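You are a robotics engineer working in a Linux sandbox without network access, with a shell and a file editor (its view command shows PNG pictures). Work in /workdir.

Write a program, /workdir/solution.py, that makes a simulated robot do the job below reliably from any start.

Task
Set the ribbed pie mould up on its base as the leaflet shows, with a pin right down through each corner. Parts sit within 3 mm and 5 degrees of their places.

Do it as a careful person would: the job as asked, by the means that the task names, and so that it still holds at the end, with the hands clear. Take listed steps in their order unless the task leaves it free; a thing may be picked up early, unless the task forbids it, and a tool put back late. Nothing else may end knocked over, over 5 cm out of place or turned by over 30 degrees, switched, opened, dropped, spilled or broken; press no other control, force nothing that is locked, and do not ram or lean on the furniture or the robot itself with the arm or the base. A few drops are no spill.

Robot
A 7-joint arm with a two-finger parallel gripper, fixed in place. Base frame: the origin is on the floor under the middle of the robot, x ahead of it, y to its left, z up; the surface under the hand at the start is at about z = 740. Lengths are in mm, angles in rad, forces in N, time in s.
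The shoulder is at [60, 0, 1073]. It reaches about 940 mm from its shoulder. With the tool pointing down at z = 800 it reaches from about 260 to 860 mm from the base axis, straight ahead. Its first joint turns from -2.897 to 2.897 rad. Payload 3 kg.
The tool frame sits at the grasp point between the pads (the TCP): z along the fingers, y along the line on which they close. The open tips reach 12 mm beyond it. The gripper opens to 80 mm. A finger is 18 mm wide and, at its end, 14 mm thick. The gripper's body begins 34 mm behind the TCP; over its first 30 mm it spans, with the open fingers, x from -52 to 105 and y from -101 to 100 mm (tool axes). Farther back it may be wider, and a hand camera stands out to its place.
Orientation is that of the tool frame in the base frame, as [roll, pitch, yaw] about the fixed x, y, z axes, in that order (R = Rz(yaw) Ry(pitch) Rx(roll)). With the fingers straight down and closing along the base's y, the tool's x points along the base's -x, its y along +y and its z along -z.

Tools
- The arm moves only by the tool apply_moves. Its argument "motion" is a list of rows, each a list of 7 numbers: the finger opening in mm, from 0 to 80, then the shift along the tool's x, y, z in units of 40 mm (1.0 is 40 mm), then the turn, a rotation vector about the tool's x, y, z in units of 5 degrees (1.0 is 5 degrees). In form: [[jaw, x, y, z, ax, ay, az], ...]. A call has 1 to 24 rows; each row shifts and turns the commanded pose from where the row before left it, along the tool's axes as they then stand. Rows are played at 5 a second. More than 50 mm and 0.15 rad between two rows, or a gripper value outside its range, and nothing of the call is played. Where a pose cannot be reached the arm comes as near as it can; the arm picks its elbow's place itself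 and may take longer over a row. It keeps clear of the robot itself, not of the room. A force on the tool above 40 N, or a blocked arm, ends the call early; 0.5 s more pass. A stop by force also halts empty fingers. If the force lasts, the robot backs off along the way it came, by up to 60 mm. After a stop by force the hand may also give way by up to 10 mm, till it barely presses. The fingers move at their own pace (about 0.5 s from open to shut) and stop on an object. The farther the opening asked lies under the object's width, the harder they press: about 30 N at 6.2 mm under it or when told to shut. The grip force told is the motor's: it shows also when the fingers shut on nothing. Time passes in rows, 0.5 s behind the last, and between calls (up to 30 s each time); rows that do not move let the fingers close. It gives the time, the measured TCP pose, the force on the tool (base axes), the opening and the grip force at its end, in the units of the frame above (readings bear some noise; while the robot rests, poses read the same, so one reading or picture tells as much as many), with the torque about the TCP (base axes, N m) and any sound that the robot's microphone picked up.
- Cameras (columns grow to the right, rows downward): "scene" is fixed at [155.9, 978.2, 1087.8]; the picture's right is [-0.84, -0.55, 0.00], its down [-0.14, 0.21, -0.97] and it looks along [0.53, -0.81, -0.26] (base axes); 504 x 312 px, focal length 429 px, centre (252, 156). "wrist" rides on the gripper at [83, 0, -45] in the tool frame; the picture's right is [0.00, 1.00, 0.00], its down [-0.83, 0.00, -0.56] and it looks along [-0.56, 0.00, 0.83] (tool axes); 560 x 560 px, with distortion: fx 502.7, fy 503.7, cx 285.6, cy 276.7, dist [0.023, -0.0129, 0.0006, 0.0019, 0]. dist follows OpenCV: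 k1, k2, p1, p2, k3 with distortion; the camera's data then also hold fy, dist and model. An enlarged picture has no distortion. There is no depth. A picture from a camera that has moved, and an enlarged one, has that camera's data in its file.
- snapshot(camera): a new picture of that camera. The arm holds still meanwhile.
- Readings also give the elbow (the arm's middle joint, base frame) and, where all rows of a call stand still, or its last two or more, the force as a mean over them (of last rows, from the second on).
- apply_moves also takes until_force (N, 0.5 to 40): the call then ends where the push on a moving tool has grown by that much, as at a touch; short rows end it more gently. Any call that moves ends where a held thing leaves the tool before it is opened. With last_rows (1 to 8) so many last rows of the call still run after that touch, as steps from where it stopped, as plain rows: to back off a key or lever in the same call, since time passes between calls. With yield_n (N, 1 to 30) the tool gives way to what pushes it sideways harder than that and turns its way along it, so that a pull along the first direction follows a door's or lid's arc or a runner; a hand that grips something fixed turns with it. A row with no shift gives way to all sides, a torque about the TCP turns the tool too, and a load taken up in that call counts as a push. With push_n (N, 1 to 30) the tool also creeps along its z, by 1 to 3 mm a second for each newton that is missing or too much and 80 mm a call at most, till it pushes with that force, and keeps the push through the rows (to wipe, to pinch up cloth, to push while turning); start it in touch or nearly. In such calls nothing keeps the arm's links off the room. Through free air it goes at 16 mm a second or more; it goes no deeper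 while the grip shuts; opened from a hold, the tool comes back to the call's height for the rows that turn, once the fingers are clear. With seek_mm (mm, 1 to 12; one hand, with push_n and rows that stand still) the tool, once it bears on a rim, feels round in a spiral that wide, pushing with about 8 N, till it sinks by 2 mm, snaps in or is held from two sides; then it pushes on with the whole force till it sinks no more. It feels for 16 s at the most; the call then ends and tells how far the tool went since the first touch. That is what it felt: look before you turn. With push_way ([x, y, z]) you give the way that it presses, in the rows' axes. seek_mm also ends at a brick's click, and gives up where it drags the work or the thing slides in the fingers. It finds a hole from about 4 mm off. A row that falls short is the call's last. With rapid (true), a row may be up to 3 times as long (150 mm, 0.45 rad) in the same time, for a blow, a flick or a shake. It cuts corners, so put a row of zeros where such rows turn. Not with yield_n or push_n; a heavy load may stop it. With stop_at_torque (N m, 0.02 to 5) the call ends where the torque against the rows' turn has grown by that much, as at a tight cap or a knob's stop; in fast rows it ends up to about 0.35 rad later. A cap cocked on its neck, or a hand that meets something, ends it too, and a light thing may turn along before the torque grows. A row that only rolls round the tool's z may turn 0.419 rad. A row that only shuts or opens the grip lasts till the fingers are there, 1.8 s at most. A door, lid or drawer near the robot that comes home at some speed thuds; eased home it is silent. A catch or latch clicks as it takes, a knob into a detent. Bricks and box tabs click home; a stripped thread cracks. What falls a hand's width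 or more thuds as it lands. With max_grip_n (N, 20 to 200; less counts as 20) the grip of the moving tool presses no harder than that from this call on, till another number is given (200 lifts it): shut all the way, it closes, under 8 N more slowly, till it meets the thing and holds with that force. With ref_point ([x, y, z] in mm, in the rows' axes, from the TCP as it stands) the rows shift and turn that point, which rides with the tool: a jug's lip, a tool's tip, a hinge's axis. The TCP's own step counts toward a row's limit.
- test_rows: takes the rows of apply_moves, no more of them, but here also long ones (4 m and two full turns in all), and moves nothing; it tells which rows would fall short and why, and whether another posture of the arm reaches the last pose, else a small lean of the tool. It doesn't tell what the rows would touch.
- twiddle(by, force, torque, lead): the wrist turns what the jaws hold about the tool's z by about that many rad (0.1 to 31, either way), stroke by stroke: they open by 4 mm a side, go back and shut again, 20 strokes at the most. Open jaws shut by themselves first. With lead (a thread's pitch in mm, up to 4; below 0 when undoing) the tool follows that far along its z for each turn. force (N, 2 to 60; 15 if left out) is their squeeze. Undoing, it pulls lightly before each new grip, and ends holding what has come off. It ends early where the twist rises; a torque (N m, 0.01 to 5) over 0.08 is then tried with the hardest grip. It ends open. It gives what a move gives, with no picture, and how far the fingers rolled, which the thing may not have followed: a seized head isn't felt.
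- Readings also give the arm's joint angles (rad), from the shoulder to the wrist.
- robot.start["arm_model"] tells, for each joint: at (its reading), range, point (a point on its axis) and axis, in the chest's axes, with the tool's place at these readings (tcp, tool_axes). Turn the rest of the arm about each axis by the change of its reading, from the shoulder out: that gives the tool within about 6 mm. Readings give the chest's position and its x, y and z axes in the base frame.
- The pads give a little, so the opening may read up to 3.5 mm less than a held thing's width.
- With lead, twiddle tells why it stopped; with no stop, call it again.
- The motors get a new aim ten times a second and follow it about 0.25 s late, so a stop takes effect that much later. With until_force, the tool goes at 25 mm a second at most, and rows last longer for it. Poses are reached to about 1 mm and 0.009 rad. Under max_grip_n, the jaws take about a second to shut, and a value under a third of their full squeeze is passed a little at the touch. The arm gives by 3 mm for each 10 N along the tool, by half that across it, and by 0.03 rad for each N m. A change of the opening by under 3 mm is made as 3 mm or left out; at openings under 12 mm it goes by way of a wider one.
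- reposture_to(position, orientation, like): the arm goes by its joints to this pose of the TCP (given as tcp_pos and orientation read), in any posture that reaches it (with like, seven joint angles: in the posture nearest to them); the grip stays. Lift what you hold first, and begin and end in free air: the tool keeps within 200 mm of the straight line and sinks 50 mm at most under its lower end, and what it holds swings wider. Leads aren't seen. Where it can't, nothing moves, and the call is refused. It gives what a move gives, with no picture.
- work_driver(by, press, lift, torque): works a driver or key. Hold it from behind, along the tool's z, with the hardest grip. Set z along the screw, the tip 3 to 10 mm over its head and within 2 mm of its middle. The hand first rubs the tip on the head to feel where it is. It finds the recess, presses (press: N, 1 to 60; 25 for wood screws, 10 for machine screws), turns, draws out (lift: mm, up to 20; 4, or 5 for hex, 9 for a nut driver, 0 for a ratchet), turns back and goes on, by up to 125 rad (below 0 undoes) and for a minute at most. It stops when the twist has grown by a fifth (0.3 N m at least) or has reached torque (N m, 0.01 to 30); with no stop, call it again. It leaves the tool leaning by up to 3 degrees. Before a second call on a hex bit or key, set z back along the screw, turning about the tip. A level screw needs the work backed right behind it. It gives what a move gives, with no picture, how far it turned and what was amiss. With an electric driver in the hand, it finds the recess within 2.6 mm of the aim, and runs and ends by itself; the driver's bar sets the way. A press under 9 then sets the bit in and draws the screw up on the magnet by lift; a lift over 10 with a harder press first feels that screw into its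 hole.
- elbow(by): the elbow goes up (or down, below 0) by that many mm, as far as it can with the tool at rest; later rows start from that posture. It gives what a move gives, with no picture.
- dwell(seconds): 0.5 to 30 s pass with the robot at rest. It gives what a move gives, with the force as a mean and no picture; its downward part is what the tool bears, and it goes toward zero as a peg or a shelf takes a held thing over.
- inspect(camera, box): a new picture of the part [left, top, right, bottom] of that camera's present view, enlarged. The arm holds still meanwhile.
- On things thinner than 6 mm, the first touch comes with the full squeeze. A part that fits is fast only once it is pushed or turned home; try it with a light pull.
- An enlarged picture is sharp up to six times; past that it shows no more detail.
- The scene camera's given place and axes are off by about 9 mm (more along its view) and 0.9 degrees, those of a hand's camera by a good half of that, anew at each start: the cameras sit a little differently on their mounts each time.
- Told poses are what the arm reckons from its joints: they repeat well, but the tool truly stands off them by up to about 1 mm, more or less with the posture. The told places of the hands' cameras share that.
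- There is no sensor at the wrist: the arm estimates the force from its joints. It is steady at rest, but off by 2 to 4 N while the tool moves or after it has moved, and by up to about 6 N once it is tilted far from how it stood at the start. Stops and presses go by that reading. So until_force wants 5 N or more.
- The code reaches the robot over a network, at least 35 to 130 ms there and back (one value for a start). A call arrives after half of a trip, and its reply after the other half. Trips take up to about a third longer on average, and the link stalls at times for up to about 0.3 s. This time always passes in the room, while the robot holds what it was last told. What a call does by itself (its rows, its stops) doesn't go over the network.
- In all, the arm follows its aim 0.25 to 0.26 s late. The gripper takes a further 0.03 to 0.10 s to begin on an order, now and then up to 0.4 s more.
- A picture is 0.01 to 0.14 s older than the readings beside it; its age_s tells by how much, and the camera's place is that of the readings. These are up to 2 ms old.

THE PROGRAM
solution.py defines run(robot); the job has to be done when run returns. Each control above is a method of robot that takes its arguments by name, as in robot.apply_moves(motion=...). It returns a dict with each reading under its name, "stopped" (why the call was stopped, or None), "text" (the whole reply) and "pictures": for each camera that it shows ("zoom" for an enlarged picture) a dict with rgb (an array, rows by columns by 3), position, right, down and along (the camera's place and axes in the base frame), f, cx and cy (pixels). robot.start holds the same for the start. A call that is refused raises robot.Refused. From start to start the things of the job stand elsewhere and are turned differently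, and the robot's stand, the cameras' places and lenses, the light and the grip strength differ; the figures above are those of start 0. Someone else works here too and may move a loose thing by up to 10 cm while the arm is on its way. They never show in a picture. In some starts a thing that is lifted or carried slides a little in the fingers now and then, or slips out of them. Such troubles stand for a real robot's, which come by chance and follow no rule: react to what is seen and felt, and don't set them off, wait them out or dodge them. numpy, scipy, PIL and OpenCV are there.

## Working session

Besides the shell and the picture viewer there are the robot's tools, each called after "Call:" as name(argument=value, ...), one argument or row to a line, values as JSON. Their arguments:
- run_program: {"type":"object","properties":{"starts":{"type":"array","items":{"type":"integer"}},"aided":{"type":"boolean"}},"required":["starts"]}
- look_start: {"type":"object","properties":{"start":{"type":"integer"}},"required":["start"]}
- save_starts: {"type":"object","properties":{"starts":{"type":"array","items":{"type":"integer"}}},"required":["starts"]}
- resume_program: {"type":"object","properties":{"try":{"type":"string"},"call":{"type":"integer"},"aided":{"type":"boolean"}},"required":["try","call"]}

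Start 0 reads:
time_s: 0.0
tcp_pos: [324.4, 456.4, 1077.9]
orientation: [3.142, 0.0, 3.142]
ft_force: [0.0, 0.0, 0.0]
moment: [0.0, 0.0, 0.0]
opening: 80.0
grip_force: 0.0
joint angles: [1.021, -0.065, 0.024, 2.128, 0.002, 1.079, 1.045]
elbow: [90.8, 54.0, 1393.9]
chest position: [0.0, -0.1, 1072.9]
chest axes: [[1.0, 0.0, 0.0], [0.0, 1.0, 0.0], [0.0, 0.0, 1.0]]
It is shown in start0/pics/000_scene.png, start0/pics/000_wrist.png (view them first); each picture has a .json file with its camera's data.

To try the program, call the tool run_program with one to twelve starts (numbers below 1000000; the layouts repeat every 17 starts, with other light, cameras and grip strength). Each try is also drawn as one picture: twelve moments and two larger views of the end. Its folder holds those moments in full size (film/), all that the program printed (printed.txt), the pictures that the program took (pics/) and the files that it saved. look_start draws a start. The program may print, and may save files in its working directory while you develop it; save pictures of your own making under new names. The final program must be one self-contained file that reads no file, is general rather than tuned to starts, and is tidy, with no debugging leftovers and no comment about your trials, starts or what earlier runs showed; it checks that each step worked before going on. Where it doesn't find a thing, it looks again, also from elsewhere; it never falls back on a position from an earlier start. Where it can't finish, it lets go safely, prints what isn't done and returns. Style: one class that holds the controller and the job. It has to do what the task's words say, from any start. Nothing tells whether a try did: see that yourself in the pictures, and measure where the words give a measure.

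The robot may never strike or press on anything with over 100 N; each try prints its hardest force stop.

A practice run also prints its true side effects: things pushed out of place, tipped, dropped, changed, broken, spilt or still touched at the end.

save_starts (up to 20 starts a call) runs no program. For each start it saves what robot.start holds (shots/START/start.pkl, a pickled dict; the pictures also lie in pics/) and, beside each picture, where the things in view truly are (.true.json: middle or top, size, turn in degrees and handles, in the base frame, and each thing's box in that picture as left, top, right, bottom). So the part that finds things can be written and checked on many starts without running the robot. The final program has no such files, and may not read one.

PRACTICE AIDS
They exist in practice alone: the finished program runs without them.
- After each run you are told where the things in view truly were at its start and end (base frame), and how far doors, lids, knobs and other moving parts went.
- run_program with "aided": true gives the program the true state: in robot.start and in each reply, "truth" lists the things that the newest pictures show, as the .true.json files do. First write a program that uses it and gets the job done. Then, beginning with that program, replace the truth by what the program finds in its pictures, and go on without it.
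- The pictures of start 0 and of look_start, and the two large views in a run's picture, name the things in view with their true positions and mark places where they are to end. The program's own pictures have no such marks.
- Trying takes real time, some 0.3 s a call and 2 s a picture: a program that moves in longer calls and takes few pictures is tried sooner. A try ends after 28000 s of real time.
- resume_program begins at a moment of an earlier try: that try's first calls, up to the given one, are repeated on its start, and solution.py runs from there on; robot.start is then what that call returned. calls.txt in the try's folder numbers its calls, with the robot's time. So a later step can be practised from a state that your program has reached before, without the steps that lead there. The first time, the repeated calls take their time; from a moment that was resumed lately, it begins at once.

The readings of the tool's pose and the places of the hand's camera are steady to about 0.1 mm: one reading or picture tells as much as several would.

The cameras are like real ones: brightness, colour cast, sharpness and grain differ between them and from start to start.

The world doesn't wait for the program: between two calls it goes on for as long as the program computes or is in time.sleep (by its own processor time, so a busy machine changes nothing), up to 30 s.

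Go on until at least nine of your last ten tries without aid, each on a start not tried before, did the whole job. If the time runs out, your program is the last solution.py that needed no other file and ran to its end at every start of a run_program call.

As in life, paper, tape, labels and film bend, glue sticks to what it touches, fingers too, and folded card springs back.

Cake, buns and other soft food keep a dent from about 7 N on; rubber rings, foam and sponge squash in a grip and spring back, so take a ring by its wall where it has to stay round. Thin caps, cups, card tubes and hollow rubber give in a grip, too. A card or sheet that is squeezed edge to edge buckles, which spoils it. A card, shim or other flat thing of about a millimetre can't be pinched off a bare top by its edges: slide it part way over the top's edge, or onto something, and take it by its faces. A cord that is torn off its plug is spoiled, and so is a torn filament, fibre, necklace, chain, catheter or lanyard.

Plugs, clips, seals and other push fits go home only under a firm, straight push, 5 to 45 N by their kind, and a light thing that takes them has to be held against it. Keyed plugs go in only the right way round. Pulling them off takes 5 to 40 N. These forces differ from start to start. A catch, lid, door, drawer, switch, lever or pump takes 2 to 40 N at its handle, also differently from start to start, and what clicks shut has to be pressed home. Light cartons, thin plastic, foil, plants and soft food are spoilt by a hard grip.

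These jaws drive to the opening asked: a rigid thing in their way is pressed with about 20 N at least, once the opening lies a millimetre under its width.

```bash
cd /workdir; ls -laR . | head -50; cat start0/pics/*.json; nproc; free -g; python3 -V; pip list 2>/dev/null
```

```text
.:
total 16
drwxr-xr-x  4 agent agent 4096 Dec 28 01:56 .
drwxr-xr-x 22 root  root  4096 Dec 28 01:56 ..
drwxr-xr-x  2 agent agent 4096 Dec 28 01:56 pics
drwxr-xr-x  3 agent agent 4096 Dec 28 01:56 start0

./pics:
total 8
drwxr-xr-x 2 agent agent 4096 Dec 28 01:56 .
drwxr-xr-x 4 agent agent 4096 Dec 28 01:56 ..

./start0:
total 12
drwxr-xr-x 3 agent agent 4096 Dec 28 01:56 .
drwxr-xr-x 4 agent agent 4096 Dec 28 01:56 ..
drwxr-xr-x 2 agent agent 4096 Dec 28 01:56 pics

./start0/pics:
total 700
drwxr-xr-x 2 agent agent   4096 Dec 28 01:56 .
drwxr-xr-x 3 agent agent   4096 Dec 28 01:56 ..
-rw-r--r-- 1 agent agent    197 Jan  1  1970 000_scene.json
-rw-r--r-- 1 agent agent 231775 Jan  1  1970 000_scene.png
-rw-r--r-- 1 agent agent    269 Jan  1  1970 000_wrist.json
-rw-r--r-- 1 agent agent 464122 Jan  1  1970 000_wrist.png
{"position": [155.9, 978.2, 1087.8], "right": [-0.8359, -0.5489, 0.0], "down": [-0.1401, 0.2134, -0.9669], "along": [0.5307, -0.8082, -0.2553], "f": 428.6, "cx": 252.0, "cy": 156.0, "age_s": 0.078}{"position": [241.1, 456.5, 1122.4], "right": [-0.0009, 1.0, 0.0005], "down": [0.8267, 0.0004, 0.5627], "along": [0.5627, 0.0009, -0.8267], "f": 502.7, "cx": 285.6, "cy": 276.7, "fy": 503.7, "dist": [0.023, -0.0129, 0.0006, 0.0019, 0], "model": "radial", "age_s": 0.05}2
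               total        used        free      shared  buff/cache   available
Mem:               3           0           3           0           0           3
Swap:              0           0           0
Python 3.13.15
```

View /workdir/start0/pics/000_scene.png

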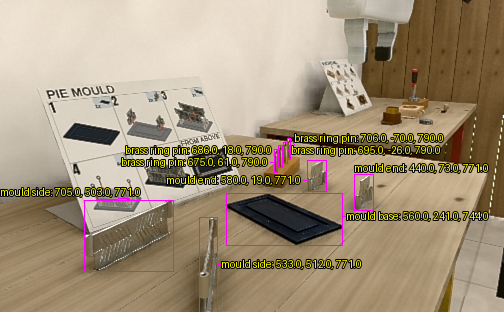

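View /workdir/start0/pics/000_wrist.png

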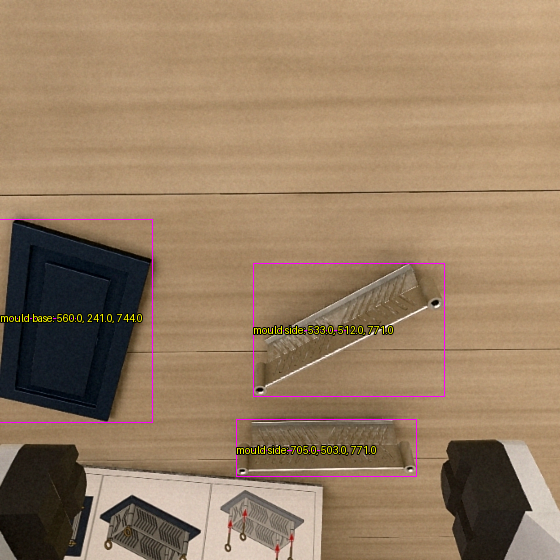

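Call:
save_starts(
  starts=[0,1,2,3,4,5,6,7,8,9,10,11,12,13,14,15,16],
)

```text
shots/0: start.pkl, pics/000_scene.true.json, pics/000_wrist.true.json
shots/1: start.pkl, pics/000_scene.true.json, pics/000_wrist.true.json
shots/2: start.pkl, pics/000_scene.true.json, pics/000_wrist.true.json
shots/3: start.pkl, pics/000_scene.true.json, pics/000_wrist.true.json
shots/4: start.pkl, pics/000_scene.true.json, pics/000_wrist.true.json
shots/5: start.pkl, pics/000_scene.true.json, pics/000_wrist.true.json
shots/6: start.pkl, pics/000_scene.true.json, pics/000_wrist.true.json
shots/7: start.pkl, pics/000_scene.true.json, pics/000_wrist.true.json
shots/8: start.pkl, pics/000_scene.true.json, pics/000_wrist.true.json
shots/9: start.pkl, pics/000_scene.true.json, pics/000_wrist.true.json
shots/10: start.pkl, pics/000_scene.true.json, pics/000_wrist.true.json
shots/11: start.pkl, pics/000_scene.true.json, pics/000_wrist.true.json
shots/12: start.pkl, pics/000_scene.true.json, pics/000_wrist.true.json
shots/13: start.pkl, pics/000_scene.true.json, pics/000_wrist.true.json
shots/14: start.pkl, pics/000_scene.true.json, pics/000_wrist.true.json
shots/15: start.pkl, pics/000_scene.true.json, pics/000_wrist.true.json
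shots/16: start.pkl, pics/000_scene.true.json, pics/000_wrist.true.json
```

```bash
cd /workdir; ls -R shots/0; cat shots/0/pics/000_scene.true.json; echo; cat shots/0/pics/000_wrist.true.json; python3 -c "
import pickle
d=pickle.load(open('shots/0/start.pkl','rb'))
for k,v in d.items():
    if k=='pictures':
        for c,p in v.items():
            print(c,{a:(b.shape if a=='rgb' else b) for a,b in p.items()})
    else: print(k,':',v)
import cv2,scipy,numpy;print(cv2.__version__,scipy.__version__,numpy.__version__)
"
```

```text
shots/0:
pics
start.pkl

shots/0/pics:
000_scene.json
000_scene.png
000_scene.true.json
000_wrist.json
000_wrist.png
000_wrist.true.json
{"time_s": 0.0, "things": [{"name": "mould base", "centre": [560.0, 241.0, 744.0], "size": [230.0, 120.0, 8.0], "yaw": -21.0, "tilt": 0, "foot_top_z": [740.0, 748.0], "box": [226, 193, 342, 245]}, {"name": "mould end", "centre": [440.0, 73.0, 771.0], "size": [85.0, 13.0, 62.0], "yaw": -92.0, "tilt": 0, "foot_top_z": [740.0, 802.0], "box": [354, 174, 373, 210]}, {"name": "mould side", "centre": [533.0, 512.0, 771.0], "size": [193.0, 13.0, 62.0], "yaw": -56.0, "tilt": 0, "foot_top_z": [740.0, 802.0], "box": [199, 217, 217, 312]}, {"name": "mould end", "centre": [580.0, 19.0, 771.0], "size": [85.0, 13.0, 62.0], "yaw": -94.0, "tilt": 0, "foot_top_z": [740.0, 802.0], "box": [307, 160, 326, 191]}, {"name": "mould side", "centre": [705.0, 503.0, 771.0], "size": [193.0, 13.0, 62.0], "yaw": -89.0, "tilt": 0, "foot_top_z": [740.0, 802.0], "box": [84, 200, 173, 271]}, {"name": "brass ring pin", "centre": [675.0, 61.0, 790.0], "size": [22.0, 5.0, 88.0], "yaw": -77.0, "tilt": 1, "foot_top_z": [746.0, 834.0], "box": [274, 149, 277, 172]}, {"name": "brass ring pin", "centre": [686.0, 18.0, 790.0], "size": [22.0, 5.0, 88.0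], "yaw": -77.0, "tilt": 2, "foot_top_z": [746.0, 834.0], "box": [278, 145, 282, 167]}, {"name": "brass ring pin", "centre": [695.0, -26.0, 790.0], "size": [22.0, 5.0, 88.0], "yaw": -77.0, "tilt": 1, "foot_top_z": [746.0, 834.0], "box": [283, 142, 287, 163]}, {"name": "brass ring pin", "centre": [706.0, -70.0, 790.0], "size": [22.0, 5.0, 88.0], "yaw": -77.0, "tilt": 2, "foot_top_z": [746.0, 834.0], "box": [287, 138, 290, 159]}]}
{"time_s": 0.0, "things": [{"name": "mould base", "centre": [560.0, 241.0, 744.0], "size": [230.0, 120.0, 8.0], "yaw": -21.0, "tilt": 0, "foot_top_z": [740.0, 748.0], "box": [-2, 219, 152, 422]}, {"name": "mould end", "centre": [440.0, 73.0, 771.0], "size": [85.0, 13.0, 62.0], "yaw": -92.0, "tilt": 0, "foot_top_z": [740.0, 802.0]}, {"name": "mould side", "centre": [533.0, 512.0, 771.0], "size": [193.0, 13.0, 62.0], "yaw": -56.0, "tilt": 0, "foot_top_z": [740.0, 802.0], "box": [253, 263, 444, 396]}, {"name": "mould end", "centre": [580.0, 19.0, 771.0], "size": [85.0, 13.0, 62.0], "yaw": -94.0, "tilt": 0, "foot_top_z": [740.0, 802.0]}, {"name": "mould side", "centre": [705.0, 503.0, 771.0], "size": [193.0, 13.0, 62.0], "yaw": -89.0, "tilt": 0, "foot_top_z": [740.0, 802.0], "box": [236, 419, 416, 476]}, {"name": "brass ring pin", "centre": [675.0, 61.0, 790.0], "size": [22.0, 5.0, 88.0], "yaw": -77.0, "tilt": 1, "foot_top_z": [746.0, 834.0]}, {"name": "brass ring pin", "centre": [686.0, 18.0, 790.0], "size": [22.0, 5.0, 88.0], "yaw": -77.0, "tilt": 2, "foot_top_z": [746.0, 834.0]}, {"name": "brass ring pin", "centre": [695.0, -26.0, 790.0], "size": [22.0, 5.0, 88.0], "yaw": -77.0, "tilt": 1, "foot_top_z": [746.0, 834.0]}, {"name": "brass ring pin", "centre": [706.0, -70.0, 790.0], "size": [22.0, 5.0, 88.0], "yaw": -77.0, "tilt": 2, "foot_top_z": [746.0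, 834.0]}]}stopped : None
text : time_s: 0.0
tcp_pos: [324.4, 456.4, 1077.9]
orientation: [3.142, 0.0, 3.142]
ft_force: [0.0, 0.0, 0.0]
moment: [0.0, 0.0, 0.0]
opening: 80.0
grip_force: 0.0
joint angles: [1.021, -0.065, 0.024, 2.128, 0.002, 1.079, 1.045]
elbow: [90.8, 54.0, 1393.9]
chest position: [0.0, -0.1, 1072.9]
chest axes: [[1.0, 0.0, 0.0], [0.0, 1.0, 0.0], [0.0, 0.0, 1.0]]
time_s : 0.0
tcp_pos : [324.4, 456.4, 1077.9]
orientation : [3.142, 0.0, 3.142]
ft_force : [0.0, 0.0, 0.0]
moment : [0.0, 0.0, 0.0]
opening : 80.0
grip_force : 0.0
joint angles : [1.021, -0.065, 0.024, 2.128, 0.002, 1.079, 1.045]
elbow : [90.8, 54.0, 1393.9]
chest position : [0.0, -0.1, 1072.9]
chest axes : [[1.0, 0.0, 0.0], [0.0, 1.0, 0.0], [0.0, 0.0, 1.0]]
scene {'position': array([ 155.9,  978.2, 1087.8]), 'right': array([-0.8359, -0.5489,  0.    ]), 'down': array([-0.1401,  0.2134, -0.9669]), 'along': array([ 0.5307, -0.8082, -0.2553]), 'f': 428.6, 'cx': 252.0, 'cy': 156.0, 'age_s': 0.078, 'rgb': (312, 504, 3)}
wrist {'position': array([ 241.1,  456.5, 1122.4]), 'right': array([-9.e-04,  1.e+00,  5.e-04]), 'down': array([8.267e-01, 4.000e-04, 5.627e-01]), 'along': array([ 0.5627,  0.0009, -0.8267]), 'f': 502.7, 'cx': 285.6, 'cy': 276.7, 'fy': 503.7, 'dist': array([ 0.023 , -0.0129,  0.0006,  0.0019,  0.    ]), 'model': 'radial', 'age_s': 0.05, 'rgb': (560, 560, 3)}
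arm_model : {'at': [1.02067, -0.06475, 0.02478, 2.12738, 0.00175, 1.07896, 1.04458], 'range': [[-2.86234, 2.86234], [-1.72788, 1.72788], [-2.86234, 2.86234], [0.10472, 3.03687], [-2.86234, 2.86234], [-0.57596, 3.12414], [-3.64774, 2.07694]], 'point': [[60.0, 0.0, 0.0], [60.0, 0.0, 0.0], [49.3, -17.4, 315.3], [90.6, 53.8, 320.7], [280.1, 380.2, 212.0], [280.1, 380.2, 212.0], [324.3, 456.3, 105.0]], 'axis': [[0.0, 0.0, 1.0], [-0.8524, 0.5228, 0.0], [-0.0338, -0.0551, 0.9979], [-0.8651, 0.5016, -0.0016], [0.4428, 0.7621, -0.4723], [-0.8647, 0.5023, 0.0], [-0.0001, -0.0002, -1.0]], 'slides': [False, False, False, False, False, False, False], 'tcp': [324.3, 456.3, 5.0], 'tool_axes': [[-1.0, 0.0001, 0.0001], [0.0001, 1.0, -0.0002], [-0.0001, -0.0002, -1.0]]}
4.12.0 1.16.1 2.3.5
```

```bash
cd /workdir; python3 -c "
import json,pickle,numpy as np
for s in range(17):
    d=pickle.load(open(f'shots/{s}/start.pkl','rb'))
    t=json.load(open(f'shots/{s}/pics/000_scene.true.json'))
    print(s,d['tcp_pos'],d['orientation'],d['pictures']['scene']['position'],d['pictures']['scene']['rgb'].shape, d['chest position'], d['arm_model']['point'][0])
    for x in t['things']: print('   ',x['name'],x['centre'],x['size'],x['yaw'],x['tilt'])
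"
python3 -c "
import cv2,numpy as np
ims=[cv2.imread(f'/workdir/shots/{s}/pics/000_scene.png') for s in range(17)]
ims=[cv2.resize(i,(504,312)) for i in ims]+[np.zeros((312,504,3),np.uint8)]
cv2.imwrite('/workdir/pics/m_scene1.png',np.vstack([np.hstack(ims[i:i+3]) for i in range(0,9,3)]))
cv2.imwrite('/workdir/pics/m_scene2.png',np.vstack([np.hstack(ims[i:i+3]) for i in range(9,18,3)]))
ims=[cv2.imread(f'/workdir/shots/{s}/pics/000_wrist.png') for s in range(17)]
ims=[cv2.resize(i,(280,280),interpolation=cv2.INTER_AREA) for i in ims]+[np.zeros((280,280,3),np.uint8)]
cv2.imwrite('/workdir/pics/m_wrist.png',np.vstack([np.hstack(ims[i:i+6]) for i in range(0,18,6)]))
"
```

```text
0 [324.4, 456.4, 1077.9] [3.142, 0.0, 3.142] [ 155.9  978.2 1087.8] (312, 504, 3) [0.0, -0.1, 1072.9] [60.0, 0.0, 0.0]
    mould base [560.0, 241.0, 744.0] [230.0, 120.0, 8.0] -21.0 0
    mould end [440.0, 73.0, 771.0] [85.0, 13.0, 62.0] -92.0 0
    mould side [533.0, 512.0, 771.0] [193.0, 13.0, 62.0] -56.0 0
    mould end [580.0, 19.0, 771.0] [85.0, 13.0, 62.0] -94.0 0
    mould side [705.0, 503.0, 771.0] [193.0, 13.0, 62.0] -89.0 0
    brass ring pin [675.0, 61.0, 790.0] [22.0, 5.0, 88.0] -77.0 1
    brass ring pin [686.0, 18.0, 790.0] [22.0, 5.0, 88.0] -77.0 2
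    brass ring pin [695.0, -26.0, 790.0] [22.0, 5.0, 88.0] -77.0 1
    brass ring pin [706.0, -70.0, 790.0] [22.0, 5.0, 88.0] -77.0 2
1 [477.6, 124.8, 1047.0] [3.141, 0.0, -3.142] [ 269.8 -796.1 1092.7] (312, 504, 3) [0.1, -0.2, 1072.9] [60.0, 0.0, 0.0]
    mould base [619.0, 313.0, 744.0] [230.0, 120.0, 8.0] -155.0 0
    mould end [695.0, 57.0, 771.0] [85.0, 13.0, 62.0] -92.0 0
    mould side [533.0, 570.0, 771.0] [193.0, 13.0, 62.0] -88.0 0
    mould end [556.0, 115.0, 771.0] [85.0, 13.0, 62.0] -51.0 0
    mould side [677.0, 538.0, 771.0] [193.0, 13.0, 62.0] -85.0 0
    brass ring pin [810.0, 168.0, 790.0] [22.0, 5.0, 88.0] -77.0 1
    brass ring pin [821.0, 124.0, 790.0] [22.0, 5.0, 88.0] -77.0 2
    brass ring pin [830.0, 80.0, 790.0] [22.0, 5.0, 88.0] -77.0 1
    brass ring pin [841.0, 36.0, 790.0] [22.0, 5.0, 88.0] -77.0 2
2 [481.1, 61.8, 1028.4] [-3.142, 0.0, -3.14] [ 168.5 1066.6 1135.8] (312, 504, 3) [0.0, -0.1, 1072.8] [60.0, 0.0, 0.0]
    mould base [620.0, 324.0, 744.0] [230.0, 120.0, 8.0] 177.0 0
    mould end [536.0, 180.0, 771.0] [85.0, 13.0, 62.0] -123.0 0
    mould side [455.0, 500.0, 771.0] [193.0, 13.0, 62.0] -54.0 0
    mould end [555.0, 60.0, 771.0] [85.0, 13.0, 62.0] -64.0 0
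    mould side [683.0, 592.0, 771.0] [193.0, 13.0, 62.0] -113.0 0
    brass ring pin [676.0, 153.0, 790.0] [22.0, 5.0, 88.0] -78.0 1
    brass ring pin [686.0, 109.0, 790.0] [22.0, 5.0, 88.0] -78.0 2
    brass ring pin [695.0, 65.0, 790.0] [22.0, 5.0, 88.0] -78.0 1
    brass ring pin [706.0, 22.0, 790.0] [22.0, 5.0, 88.0] -78.0 2
    pin holder [690.0, 86.0, 758.0] [180.0, 50.0, 36.0] -78.0 0
3 [204.8, 335.4, 1056.5] [3.141, 0.002, -3.14] [ 202.2 -496.7 1193.8] (312, 504, 3) [-0.0, -0.1, 1072.9] [60.0, 0.0, 0.0]
    mould base [556.0, 213.0, 744.0] [230.0, 120.0, 8.0] 155.0 0
    mould end [524.0, 46.0, 771.0] [85.0, 13.0, 62.0] -84.0 0
    mould side [616.0, 490.0, 771.0] [193.0, 13.0, 62.0] -96.0 0
    mould end [471.0, -18.0, 771.0] [85.0, 13.0, 62.0] -73.0 0
    mould side [766.0, 329.0, 771.0] [193.0, 13.0, 62.0] -70.0 0
    brass ring pin [676.0, 16.0, 790.0] [22.0, 5.0, 88.0] -64.0 1
    brass ring pin [696.0, -25.0, 790.0] [22.0, 5.0, 88.0] -64.0 2
    brass ring pin [715.0, -66.0, 790.0] [22.0, 5.0, 88.0] -64.0 1
    brass ring pin [735.0, -106.0, 790.0] [22.0, 5.0, 88.0] -64.0 2
4 [270.4, 304.2, 991.2] [-3.14, 0.0, 3.14] [ 269.  1018.3 1232. ] (312, 504, 3) [-0.0, -0.1, 1072.9] [60.0, 0.0, 0.0]
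    mould base [584.0, 276.0, 744.0] [230.0, 120.0, 8.0] 6.0 0
    mould end [522.0, 141.0, 771.0] [85.0, 13.0, 62.0] -127.0 0
    mould side [548.0, 518.0, 771.0] [193.0, 13.0, 62.0] -58.0 0
    mould end [589.0, 58.0, 771.0] [85.0, 13.0, 62.0] -89.0 0
    mould side [708.0, 552.0, 771.0] [193.0, 13.0, 62.0] -64.0 0
    brass ring pin [669.0, 99.0, 790.0] [22.0, 5.0, 88.0] -70.0 1
5 [544.4, 58.5, 1012.6] [-3.14, 0.0, 3.142] [ -40.3 1279.2 1276.9] (312, 504, 3) [0.1, -0.0, 1073.0] [60.0, 0.0, 0.0]
    mould base [542.0, 292.0, 744.0] [230.0, 120.0, 8.0] 134.0 0
    mould end [502.0, 79.0, 771.0] [85.0, 13.0, 62.0] -98.0 0
    mould side [557.0, 590.0, 771.0] [193.0, 13.0, 62.0] -105.0 0
    mould end [647.0, 69.0, 771.0] [85.0, 13.0, 62.0] -86.0 0
    mould side [645.0, 601.0, 771.0] [193.0, 13.0, 62.0] -84.0 0
    brass ring pin [779.0, 129.0, 790.0] [22.0, 5.0, 88.0] -117.0 1
    brass ring pin [759.0, 89.0, 790.0] [22.0, 5.0, 88.0] -117.0 2
    brass ring pin [738.0, 49.0, 790.0] [22.0, 5.0, 88.0] -117.0 1
    brass ring pin [718.0, 9.0, 790.0] [22.0, 5.0, 88.0] -117.0 2
    pin holder [747.0, 69.0, 758.0] [180.0, 50.0, 36.0] -117.0 0
6 [462.1, -71.6, 1038.3] [-3.142, 0.0, -3.141] [ 284.  1259.  1268.5] (312, 504, 3) [0.0, -0.0, 1073.0] [60.0, 0.0, 0.0]
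    mould base [593.0, 174.0, 744.0] [230.0, 120.0, 8.0] 88.0 0
    mould end [730.0, -53.0, 771.0] [85.0, 13.0, 62.0] -83.0 0
    mould side [610.0, 406.0, 771.0] [193.0, 13.0, 62.0] -72.0 0
    mould end [672.0, -43.0, 771.0] [85.0, 13.0, 62.0] -83.0 0
    mould side [785.0, 356.0, 771.0] [193.0, 13.0, 62.0] -129.0 0
    brass ring pin [853.0, 110.0, 790.0] [22.0, 5.0, 88.0] -114.0 1
    brass ring pin [835.0, 68.0, 790.0] [22.0, 5.0, 88.0] -114.0 2
    brass ring pin [817.0, 27.0, 790.0] [22.0, 5.0, 88.0] -114.0 1
    brass ring pin [799.0, -14.0, 790.0] [22.0, 5.0, 88.0] -114.0 2
7 [377.9, -15.1, 1066.4] [3.142, 0.0, -3.141] [ 314.6 -436.8 1247.3] (312, 504, 3) [-0.1, -0.0, 1073.2] [60.0, 0.0, 0.0]
    mould base [636.0, 259.0, 744.0] [230.0, 120.0, 8.0] 58.0 0
    mould end [465.0, 40.0, 771.0] [85.0, 13.0, 62.0] -117.0 0
    mould side [585.0, 528.0, 771.0] [193.0, 13.0, 62.0] -105.0 0
    mould end [628.0, 24.0, 771.0] [85.0, 13.0, 62.0] -92.0 0
    mould side [691.0, 543.0, 771.0] [193.0, 13.0, 62.0] -113.0 0
    brass ring pin [768.0, 62.0, 790.0] [22.0, 5.0, 88.0] -94.0 1
    brass ring pin [765.0, 17.0, 790.0] [22.0, 5.0, 88.0] -94.0 2
    brass ring pin [761.0, -28.0, 790.0] [22.0, 5.0, 88.0] -94.0 1
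    brass ring pin [759.0, -72.0, 790.0] [22.0, 5.0, 88.0] -94.0 2
8 [519.9, -68.1, 1014.6] [3.141, 0.002, -3.142] [ 249.4 -521.9 1225.4] (312, 504, 3) [-0.2, 0.0, 1072.7] [60.0, 0.0, 0.0]
    mould base [698.0, 116.0, 744.0] [230.0, 120.0, 8.0] -21.0 0
    mould end [428.0, 34.0, 771.0] [85.0, 13.0, 62.0] -103.0 0
    mould side [561.0, 373.0, 771.0] [193.0, 13.0, 62.0] -86.0 0
    mould end [515.0, -53.0, 771.0] [85.0, 13.0, 62.0] -98.0 0
    mould side [640.0, 419.0, 771.0] [193.0, 13.0, 62.0] -82.0 0
    brass ring pin [712.0, -43.0, 790.0] [22.0, 5.0, 88.0] -86.0 1
    brass ring pin [716.0, -88.0, 790.0] [22.0, 5.0, 88.0] -86.0 2
    brass ring pin [718.0, -133.0, 790.0] [22.0, 5.0, 88.0] -86.0 1
    brass ring pin [722.0, -177.0, 790.0] [22.0, 5.0, 88.0] -86.0 2
    pin holder [716.0, -111.0, 758.0] [180.0, 50.0, 36.0] -86.0 0
9 [442.5, 263.7, 1000.6] [3.141, 0.0, -3.141] [1060.3   13.5 1078.3] (312, 504, 3) [0.0, -0.0, 1073.0] [60.0, 0.0, 0.0]
    mould base [382.0, 444.0, 744.0] [230.0, 120.0, 8.0] -5.0 0
    mould end [547.0, 314.0, 771.0] [85.0, 13.0, 62.0] -31.0 0
    mould side [283.0, 728.0, 771.0] [193.0, 13.0, 62.0] -52.0 0
    mould end [573.0, 346.0, 771.0] [85.0, 13.0, 62.0] -39.0 0
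    mould side [388.0, 690.0, 771.0] [193.0, 13.0, 62.0] -42.0 0
    brass ring pin [568.0, 519.0, 790.0] [22.0, 5.0, 88.0] -20.0 1
    brass ring pin [611.0, 504.0, 790.0] [22.0, 5.0, 88.0] -20.0 2
    brass ring pin [653.0, 488.0, 790.0] [22.0, 5.0, 88.0] -20.0 1
    brass ring pin [695.0, 474.0, 790.0] [22.0, 5.0, 88.0] -20.0 2
    pin holder [633.0, 495.0, 758.0] [180.0, 50.0, 36.0] -20.0 0
10 [348.0, 438.2, 1081.3] [-3.14, -0.002, 3.14] [ -47.1 1088.6 1324.6] (312, 504, 3) [-0.2, -0.1, 1072.9] [60.0, 0.0, 0.0]
    mould base [698.0, 177.0, 744.0] [230.0, 120.0, 8.0] -176.0 0
    mould end [502.0, 3.0, 771.0] [85.0, 13.0, 62.0] -74.0 0
    mould side [565.0, 407.0, 771.0] [193.0, 13.0, 62.0] -82.0 0
    mould end [546.0, 124.0, 771.0] [85.0, 13.0, 62.0] -93.0 0
    mould side [648.0, 444.0, 771.0] [193.0, 13.0, 62.0] -85.0 0
    brass ring pin [680.0, -2.0, 790.0] [22.0, 5.0, 88.0] -96.0 1
    brass ring pin [677.0, -46.0, 790.0] [22.0, 5.0, 88.0] -96.0 2
    brass ring pin [668.0, -136.0, 790.0] [22.0, 5.0, 88.0] -96.0 2
11 [397.2, 185.8, 1003.6] [-3.141, 0.0, 3.141] [  63.4 1182.1 1349. ] (312, 504, 3) [0.0, -0.0, 1072.9] [60.0, 0.0, 0.0]
    mould base [597.0, 169.0, 744.0] [230.0, 120.0, 8.0] -164.0 0
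    mould end [716.0, -62.0, 771.0] [85.0, 13.0, 62.0] -121.0 0
    mould side [641.0, 385.0, 771.0] [193.0, 13.0, 62.0] -70.0 0
    mould end [635.0, -5.0, 771.0] [85.0, 13.0, 62.0] -58.0 0
    mould side [702.0, 491.0, 771.0] [193.0, 13.0, 62.0] -89.0 0
    brass ring pin [788.0, 66.0, 790.0] [22.0, 5.0, 88.0] -87.0 1
    brass ring pin [791.0, 21.0, 790.0] [22.0, 5.0, 88.0] -87.0 2
12 [425.3, 232.8, 1058.3] [3.14, -0.001, 3.14] [ 185.8 -484.7 1240.5] (312, 504, 3) [-0.0, 0.1, 1073.1] [60.0, 0.0, 0.0]
    mould base [589.0, 232.0, 744.0] [230.0, 120.0, 8.0] 163.0 0
    mould end [453.0, 5.0, 771.0] [85.0, 13.0, 62.0] -115.0 0
    mould side [489.0, 438.0, 771.0] [193.0, 13.0, 62.0] -64.0 0
    mould end [578.0, -5.0, 771.0] [85.0, 13.0, 62.0] -76.0 0
    mould side [746.0, 411.0, 771.0] [193.0, 13.0, 62.0] -91.0 0
    brass ring pin [725.0, 20.0, 790.0] [22.0, 5.0, 88.0] -92.0 1
    brass ring pin [724.0, -25.0, 790.0] [22.0, 5.0, 88.0] -92.0 2
    brass ring pin [722.0, -70.0, 790.0] [22.0, 5.0, 88.0] -92.0 1
    brass ring pin [721.0, -115.0, 790.0] [22.0, 5.0, 88.0] -92.0 2
13 [343.7, 394.3, 1054.9] [-3.141, 0.0, 3.142] [ 260.4 1039.7 1171.1] (312, 504, 3) [-0.0, -0.2, 1073.1] [60.0, 0.0, 0.0]
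    mould base [682.0, 258.0, 744.0] [230.0, 120.0, 8.0] 149.0 0
    mould end [481.0, 23.0, 771.0] [85.0, 13.0, 62.0] -61.0 0
    mould side [558.0, 534.0, 771.0] [193.0, 13.0, 62.0] -89.0 0
    mould end [582.0, 48.0, 771.0] [85.0, 13.0, 62.0] -63.0 0
    mould side [757.0, 496.0, 771.0] [193.0, 13.0, 62.0] -58.0 0
    brass ring pin [760.0, 95.0, 790.0] [22.0, 5.0, 88.0] -123.0 1
    brass ring pin [735.0, 57.0, 790.0] [22.0, 5.0, 88.0] -123.0 2
    brass ring pin [710.0, 20.0, 790.0] [22.0, 5.0, 88.0] -123.0 1
    brass ring pin [686.0, -18.0, 790.0] [22.0, 5.0, 88.0] -123.0 2
14 [360.7, 149.0, 1061.5] [3.141, 0.0, 3.141] [ 101.1 -438.  1103.7] (312, 504, 3) [0.0, 0.2, 1073.0] [60.0, 0.0, 0.0]
    mould base [535.0, 156.0, 744.0] [230.0, 120.0, 8.0] -66.0 0
    mould end [563.0, -85.0, 771.0] [85.0, 13.0, 62.0] -78.0 0
    mould side [535.0, 413.0, 771.0] [193.0, 13.0, 62.0] -69.0 0
    mould end [695.0, 46.0, 771.0] [85.0, 13.0, 62.0] -93.0 0
    mould side [714.0, 396.0, 771.0] [193.0, 13.0, 62.0] -62.0 0
    brass ring pin [815.0, 43.0, 790.0] [22.0, 5.0, 88.0] -85.0 1
    brass ring pin [820.0, -2.0, 790.0] [22.0, 5.0, 88.0] -85.0 2
    brass ring pin [824.0, -47.0, 790.0] [22.0, 5.0, 88.0] -85.0 1
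    brass ring pin [829.0, -91.0, 790.0] [22.0, 5.0, 88.0] -85.0 2
15 [468.9, 125.8, 1041.6] [-3.141, 0.002, 3.141] [ -73.  1197.1 1369.7] (312, 504, 3) [-0.0, -0.1, 1073.0] [60.0, 0.0, 0.0]
    mould base [553.0, 257.0, 744.0] [230.0, 120.0, 8.0] -165.0 0
    mould end [550.0, 96.0, 771.0] [85.0, 13.0, 62.0] -86.0 0
    mould side [500.0, 515.0, 771.0] [193.0, 13.0, 62.0] -94.0 0
    mould end [663.0, 52.0, 771.0] [85.0, 13.0, 62.0] -70.0 0
    mould side [749.0, 417.0, 771.0] [193.0, 13.0, 62.0] -114.0 0
    brass ring pin [763.0, 207.0, 790.0] [22.0, 5.0, 88.0] -69.0 1
    brass ring pin [780.0, 165.0, 790.0] [22.0, 5.0, 88.0] -69.0 2
    brass ring pin [795.0, 123.0, 790.0] [22.0, 5.0, 88.0] -69.0 1
    brass ring pin [812.0, 81.0, 790.0] [22.0, 5.0, 88.0] -69.0 2
    pin holder [787.0, 143.0, 758.0] [180.0, 50.0, 36.0] -69.0 0
16 [382.4, 405.1, 1053.0] [3.142, 0.0, -3.142] [  53.4 -313.5 1231.8] (312, 504, 3) [-0.1, 0.0, 1073.1] [60.0, 0.0, 0.0]
    mould base [527.0, 244.0, 744.0] [230.0, 120.0, 8.0] -110.0 0
    mould end [681.0, 155.0, 771.0] [85.0, 13.0, 62.0] -117.0 0
    mould side [538.0, 510.0, 771.0] [193.0, 13.0, 62.0] -69.0 0
    mould end [614.0, 46.0, 771.0] [85.0, 13.0, 62.0] -108.0 0
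    mould side [679.0, 485.0, 771.0] [193.0, 13.0, 62.0] -81.0 0
    brass ring pin [814.0, 155.0, 790.0] [22.0, 5.0, 88.0] -102.0 1
    brass ring pin [805.0, 111.0, 790.0] [22.0, 5.0, 88.0] -102.0 2
    brass ring pin [794.0, 67.0, 790.0] [22.0, 5.0, 88.0] -102.0 1
    brass ring pin [786.0, 23.0, 790.0] [22.0, 5.0, 88.0] -102.0 2
```

View /workdir/pics/m_scene1.png

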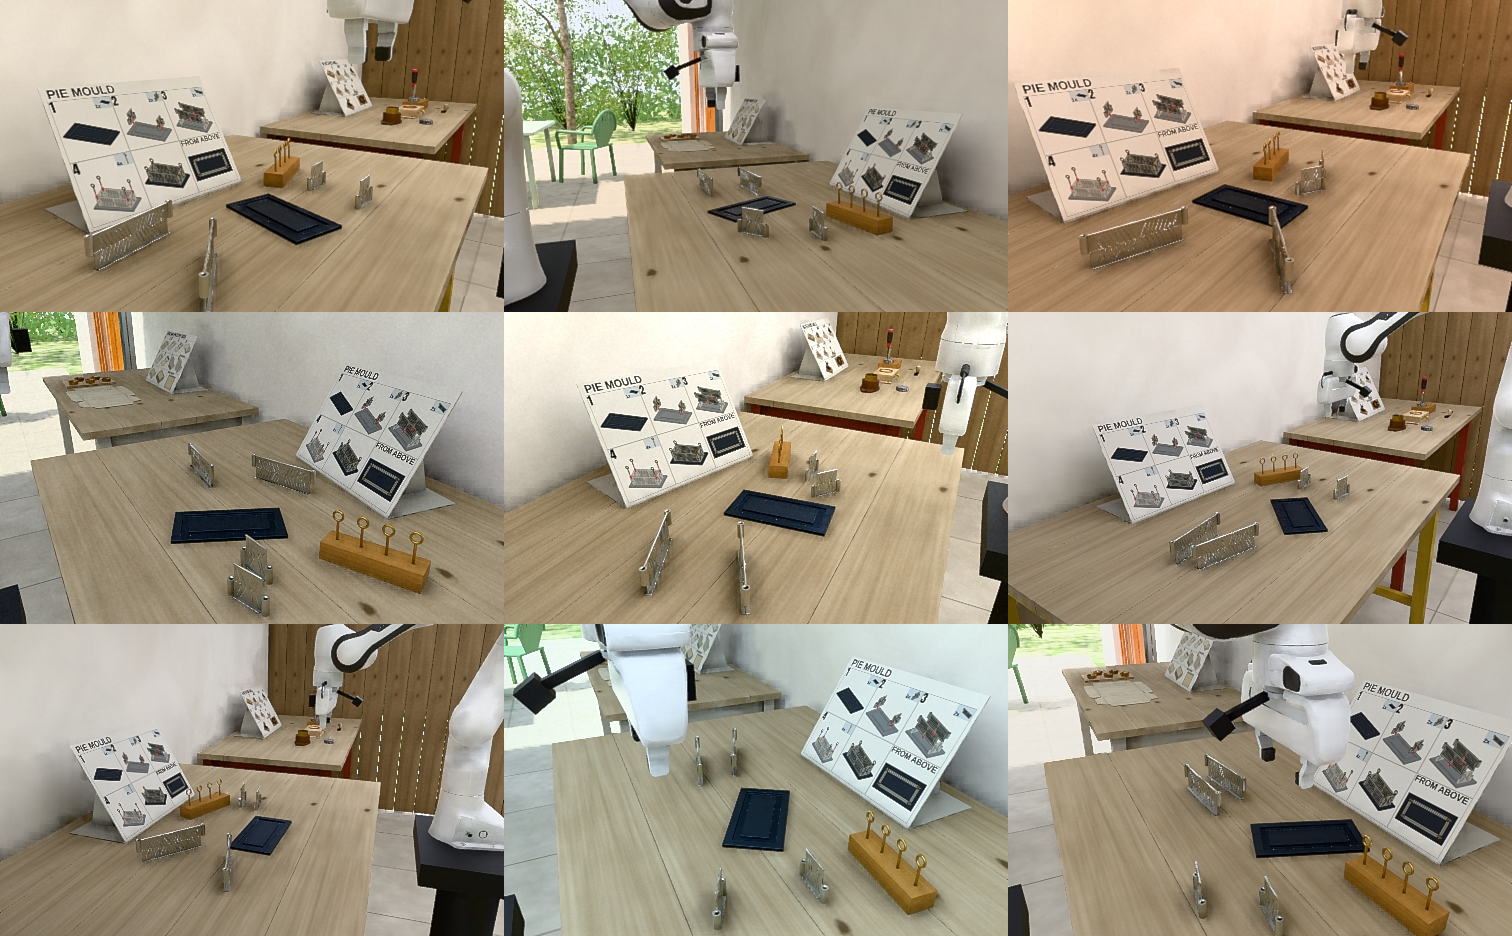

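View /workdir/pics/m_wrist.png

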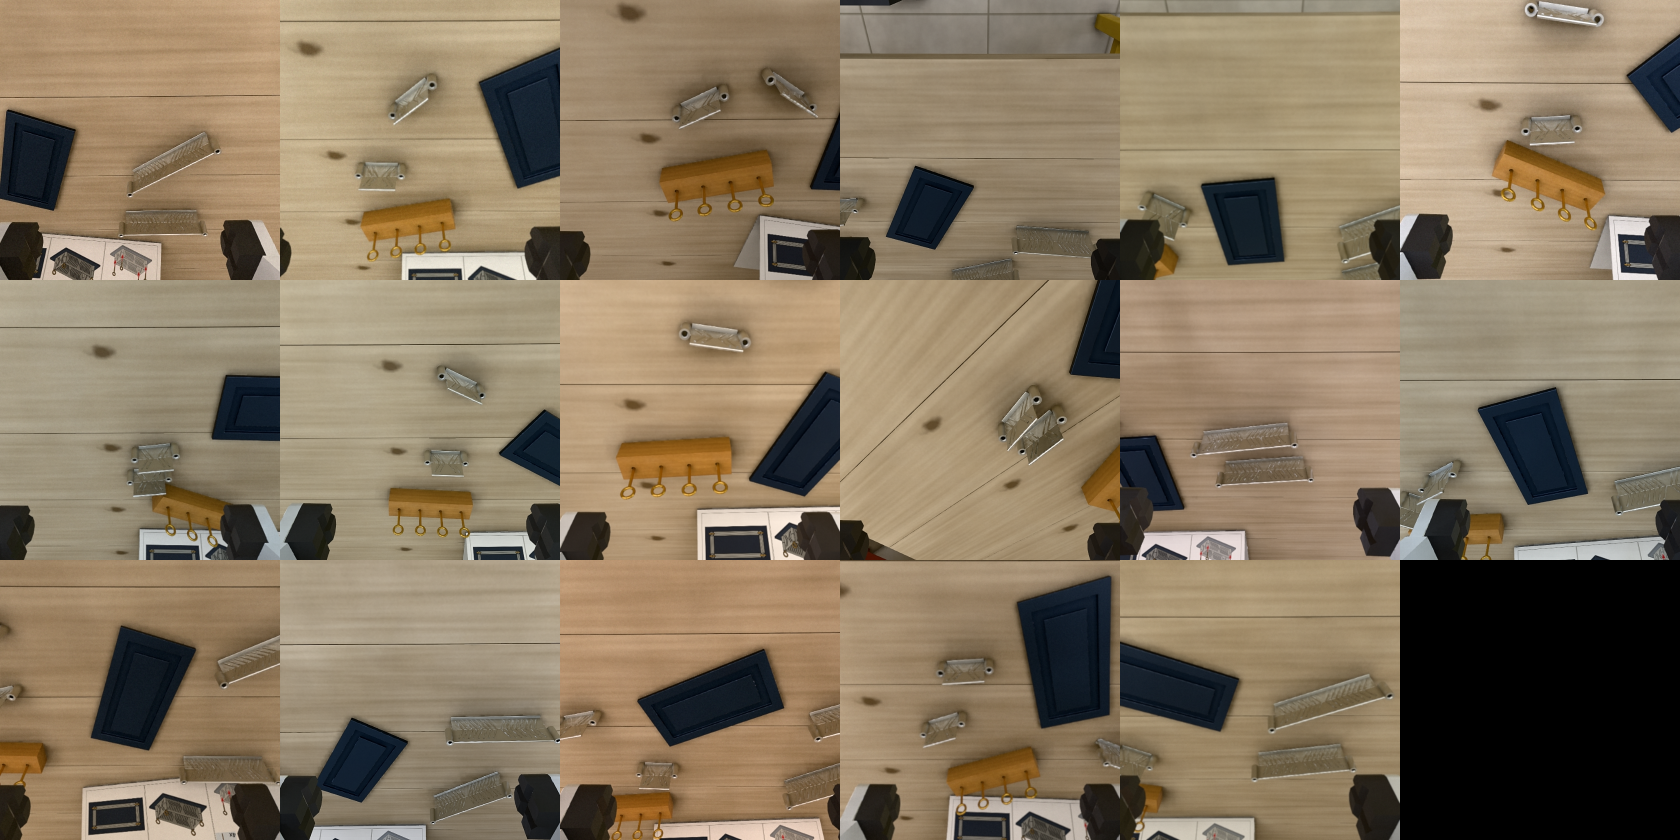

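```bash
mkdir -p /workdir/dev; cd /workdir; cat > dev/explore_base.py <<'EOF'
import numpy as np, pickle, cv2
from scipy.spatial.transform import Rotation as Rot

def down(yaw, tilt=0.0):
    """tool pointing down; camera looks along heading yaw (deg); tilt>0 turns the view further down"""
    return (Rot.from_euler('z', yaw, degrees=True) * Rot.from_euler('xyz', [np.pi, 0, np.pi]) * Rot.from_euler('y', tilt, degrees=True)).as_matrix()

CAM = np.array([83.0, 0, -45.0]); ALONG = np.array([-0.5627, 0, 0.8267])
class Ex:
    def __init__(s, robot):
        s.r = robot; s.take(robot.start); s.jaw = 80; s.log = []
    def take(s, d):
        s.last = d
        s.p = np.array(d['tcp_pos'], float); s.R = Rot.from_euler('xyz', d['orientation']).as_matrix()
        return d
    def rows(s, p, R, jaw, step=45.0, ang=0.14, p0=None, R0=None):
        p0 = s.p if p0 is None else p0; R0 = s.R if R0 is None else R0
        rv = Rot.from_matrix(R0.T @ R).as_rotvec()
        n = int(max(1, np.ceil(np.linalg.norm(p - p0) / step), np.ceil(np.linalg.norm(rv) / ang)))
        out = []; Rc = R0
        for i in range(n):
            out.append([jaw, *(Rc.T @ (p - p0) / n / 40), *(rv / n / np.radians(5))])
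            Rc = Rc @ Rot.from_rotvec(rv / n).as_matrix()
        return [[float(v) for v in r] for r in out]
    def go(s, p, R=None, jaw=None, step=45.0, **kw):
        p = np.array(p, float); R = s.R if R is None else R
        if jaw is not None: s.jaw = jaw
        rows = s.rows(p, R, s.jaw, step)
        for i in range(0, len(rows), 24):
            d = s.take(s.r.apply_moves(motion=rows[i:i + 24], **kw))
            if d['stopped']: print('STOP', d['stopped']); break
        print('go', np.round(p, 1), '->', d['tcp_pos'], d['orientation'], 'F', d['ft_force'], 'op', d['opening'], 't', d['time_s'], list(d.get('pictures', {})))
        return d
    def view(s, target, dist, yaw, tilt, jaw=None):
        R = down(yaw, tilt)
        p = np.array(target, float) - R @ (ALONG * dist + CAM)
        return s.go(p, R, jaw)
    def snap(s, tag, box=None, cam='wrist'):
        d = s.r.snapshot(camera=cam) if box is None else s.r.inspect(camera=cam, box=box)
        s.log.append((tag, d)); return d
    def save(s, name='log.pkl'):
        pickle.dump(s.log, open(name, 'wb'))
EOF
cat dev/explore_base.py > solution.py; cat >> solution.py <<'EOF'

def run(robot):
    e = Ex(robot)
    d = e.snap('leaf', [30, 70, 250, 240], 'scene'); print(d['text']); print({k:(v if k!='rgb' else v.shape) for k,v in d['pictures']['zoom'].items()})
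    d = e.go([520, 330, 1000], down(0, -25)); print(d['text'])
    d = e.snap('leaf'); print(d['text'])
    for b in ([0,60,280,340],[280,60,560,340],[0,240,280,520],[280,240,560,520]):
        e.snap('leafz', b)
    e.go([450, 300, 1000], down(0))
    e.view([560,241,745], 330, 0, 34); e.snap('base')
    e.view([560,241,745], 250, -21, 10); e.snap('base2')
    e.view([440,73,775], 220, 0, 34); e.snap('end'); e.snap('endz',[160,160,400,400])
    e.view([533,512,775], 260, 34, 34); e.snap('side')
    e.view([533,512,775], 260, 34, -5); e.snap('side2')
    e.view([690,0,800], 240, 13, -5); e.snap('pins')
    e.save()
EOF
```

```text
(no output)
```

Call:
run_program(
  starts=[0],
  aided=true,
)

```text
start 0: the program ran to its end; ended at 18 s after 21 calls; force stops 0; side effects: none; picture: runs/002_start0/film.png
truly, at the start (base frame, mm): mould base middle [560.0, 241.0, 744.0], turned -21.0 degrees; mould end middle [440.0, 73.0, 771.0], turned -92.0 degrees; mould side middle [533.0, 512.0, 771.0], turned -56.0 degrees; mould end middle [580.0, 19.0, 771.0], turned -94.0 degrees; mould side middle [705.0, 503.0, 771.0], turned -89.0 degrees; brass ring pin middle [675.0, 61.0, 790.0], turned -77.0 degrees; brass ring pin middle [686.0, 18.0, 790.0], turned -77.0 degrees; brass ring pin middle [695.0, -26.0, 790.0], turned -77.0 degrees; brass ring pin middle [706.0, -70.0, 790.0], turned -77.0 degrees
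truly, at the end (base frame, mm): mould base middle [560.0, 241.0, 744.0], turned -21.0 degrees; mould end middle [440.0, 73.0, 771.0], turned -92.0 degrees; mould side middle [533.0, 512.0, 771.0], turned -56.0 degrees; mould end middle [580.0, 19.0, 771.0], turned -94.0 degrees; mould side middle [705.0, 503.0, 771.0], turned -89.0 degrees; brass ring pin middle [675.0, 61.0, 790.0], turned -77.0 degrees; brass ring pin middle [686.0, 18.0, 790.0], turned -77.0 degrees; brass ring pin middle [695.0, -26.0, 790.0], turned -77.0 degrees; brass ring pin middle [706.0, -70.0, 790.0], turned -77.0 degrees; pin holder middle [690.0, -6.0, 758.0], turned -77.0 degrees; leaflet middle [884.0, 286.0, 873.0], turned -99.0 degrees
1.84 times; it has an f, cx and cy of its own
{'position': array([ 155.9,  978.2, 1087.8]), 'right': array([-0.8359, -0.5489,  0.    ]), 'down': array([-0.1401,  0.2134, -0.9669]), 'along': array([ 0.5307, -0.8082, -0.2553]), 'f': 786.6, 'cx': 457.6, 'cy': 157.8, 'age_s': 0.101, 'rgb': (312, 504, 3)}
go [ 520.  330. 1000.] -> [519.3, 329.0, 999.7] [3.141, 0.436, -3.138] F [-0.6, 0.5, -1.0] op 80.0 t 1.9 []
time_s: 1.9
tcp_pos: [519.3, 329.0, 999.7]
orientation: [3.141, 0.436, -3.138]
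ft_force: [-0.6, 0.5, -1.0]
moment: [0.02, 0.07, 0.04]
opening: 80.0
grip_force: 0.1
joint angles: [0.771, 0.028, -0.133, 2.339, -0.564, 0.482, 1.101]
elbow: [132.0, 55.0, 1387.0]
joints allow a turn about the tool's z of: [0.873, -4.712]
chest position: [-0.1, -0.1, 1072.9]
chest axes: [[1.0, 0.0, 0.0001], [0.0, 1.0, 0.0], [-0.0001, 0.0, 1.0]]
taken
go [ 450.  300. 1000.] -> [449.9, 301.2, 1000.4] [3.136, 0.003, 3.14] F [-0.8, -1.0, -0.7] op 80.0 t 4.1 []
go [602.3 241.  991.3] -> [602.3, 240.0, 991.4] [-3.135, -0.597, 3.136] F [-3.4, -0.9, 2.1] op 80.0 t 5.8 []
go [533.2 251.3 914.2] -> [534.0, 250.9, 914.1] [-3.139, -0.171, 2.772] F [-3.5, -1.6, 1.0] op 80.0 t 7.5 []
go [482.7  73.  911.3] -> [482.2, 73.5, 910.8] [3.138, -0.597, -3.138] F [-1.4, -1.7, 0.8] op 80.0 t 9.2 []
go [568.3 535.8 951.3] -> [554.1, 459.9, 945.1] [-3.14, -0.592, -2.651] F [0.3, -2.2, 0.0] op 80.0 t 12.7 []
go [468.4 468.5 938.8] -> [468.4, 467.4, 938.0] [3.14, 0.087, -2.545] F [-2.4, 1.3, -0.1] op 80.0 t 14.8 []
go [626.5 -14.7 948.3] -> [627.0, -15.1, 949.5] [3.138, 0.085, -2.916] F [-2.0, -1.4, 0.2] op 80.0 t 18.1 []
```

```bash
cd /workdir; ls -R runs/002_start0; cat runs/002_start0/calls.txt | cut -c1-250
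```

```text
runs/002_start0:
calls.txt
film
film.png
log.pkl
pics
printed.txt
solution.py

runs/002_start0/film:
00_0s.png
01_0s.png
02_6s.png
03_6s.png
04_6s.png
05_13s.png
06_13s.png
07_18s.png
08_18s.png
09_18s.png
10_18s.png
11_18s.png

runs/002_start0/pics:
000_scene.json
000_scene.png
000_wrist.json
000_wrist.png
001_zoom.json
001_zoom.png
003_wrist.json
003_wrist.png
004_zoom.json
004_zoom.png
005_zoom.json
005_zoom.png
006_zoom.json
006_zoom.png
007_zoom.json
007_zoom.png
011_wrist.json
011_wrist.png
013_wrist.json
013_wrist.png
015_wrist.json
015_wrist.png
016_zoom.json
016_zoom.png
019_wrist.json
019_wrist.png
021_wrist.json
021_wrist.png
024_wrist.json
024_wrist.png
1 0.1 s inspect
2 1.9 s apply_moves
3 2.0 s snapshot
4 2.2 s inspect
5 2.3 s inspect
6 2.5 s inspect
7 2.6 s inspect
8 4.1 s apply_moves
9 5.8 s apply_moves
10 6.0 s snapshot
11 7.5 s apply_moves
12 7.6 s snapshot
13 9.2 s apply_moves
14 9.4 s snapshot
15 9.5 s inspect
16 12.7 s apply_moves
17 12.8 s snapshot
18 14.8 s apply_moves
19 14.9 s snapshot
20 18.1 s apply_moves
21 18.2 s snapshot
```

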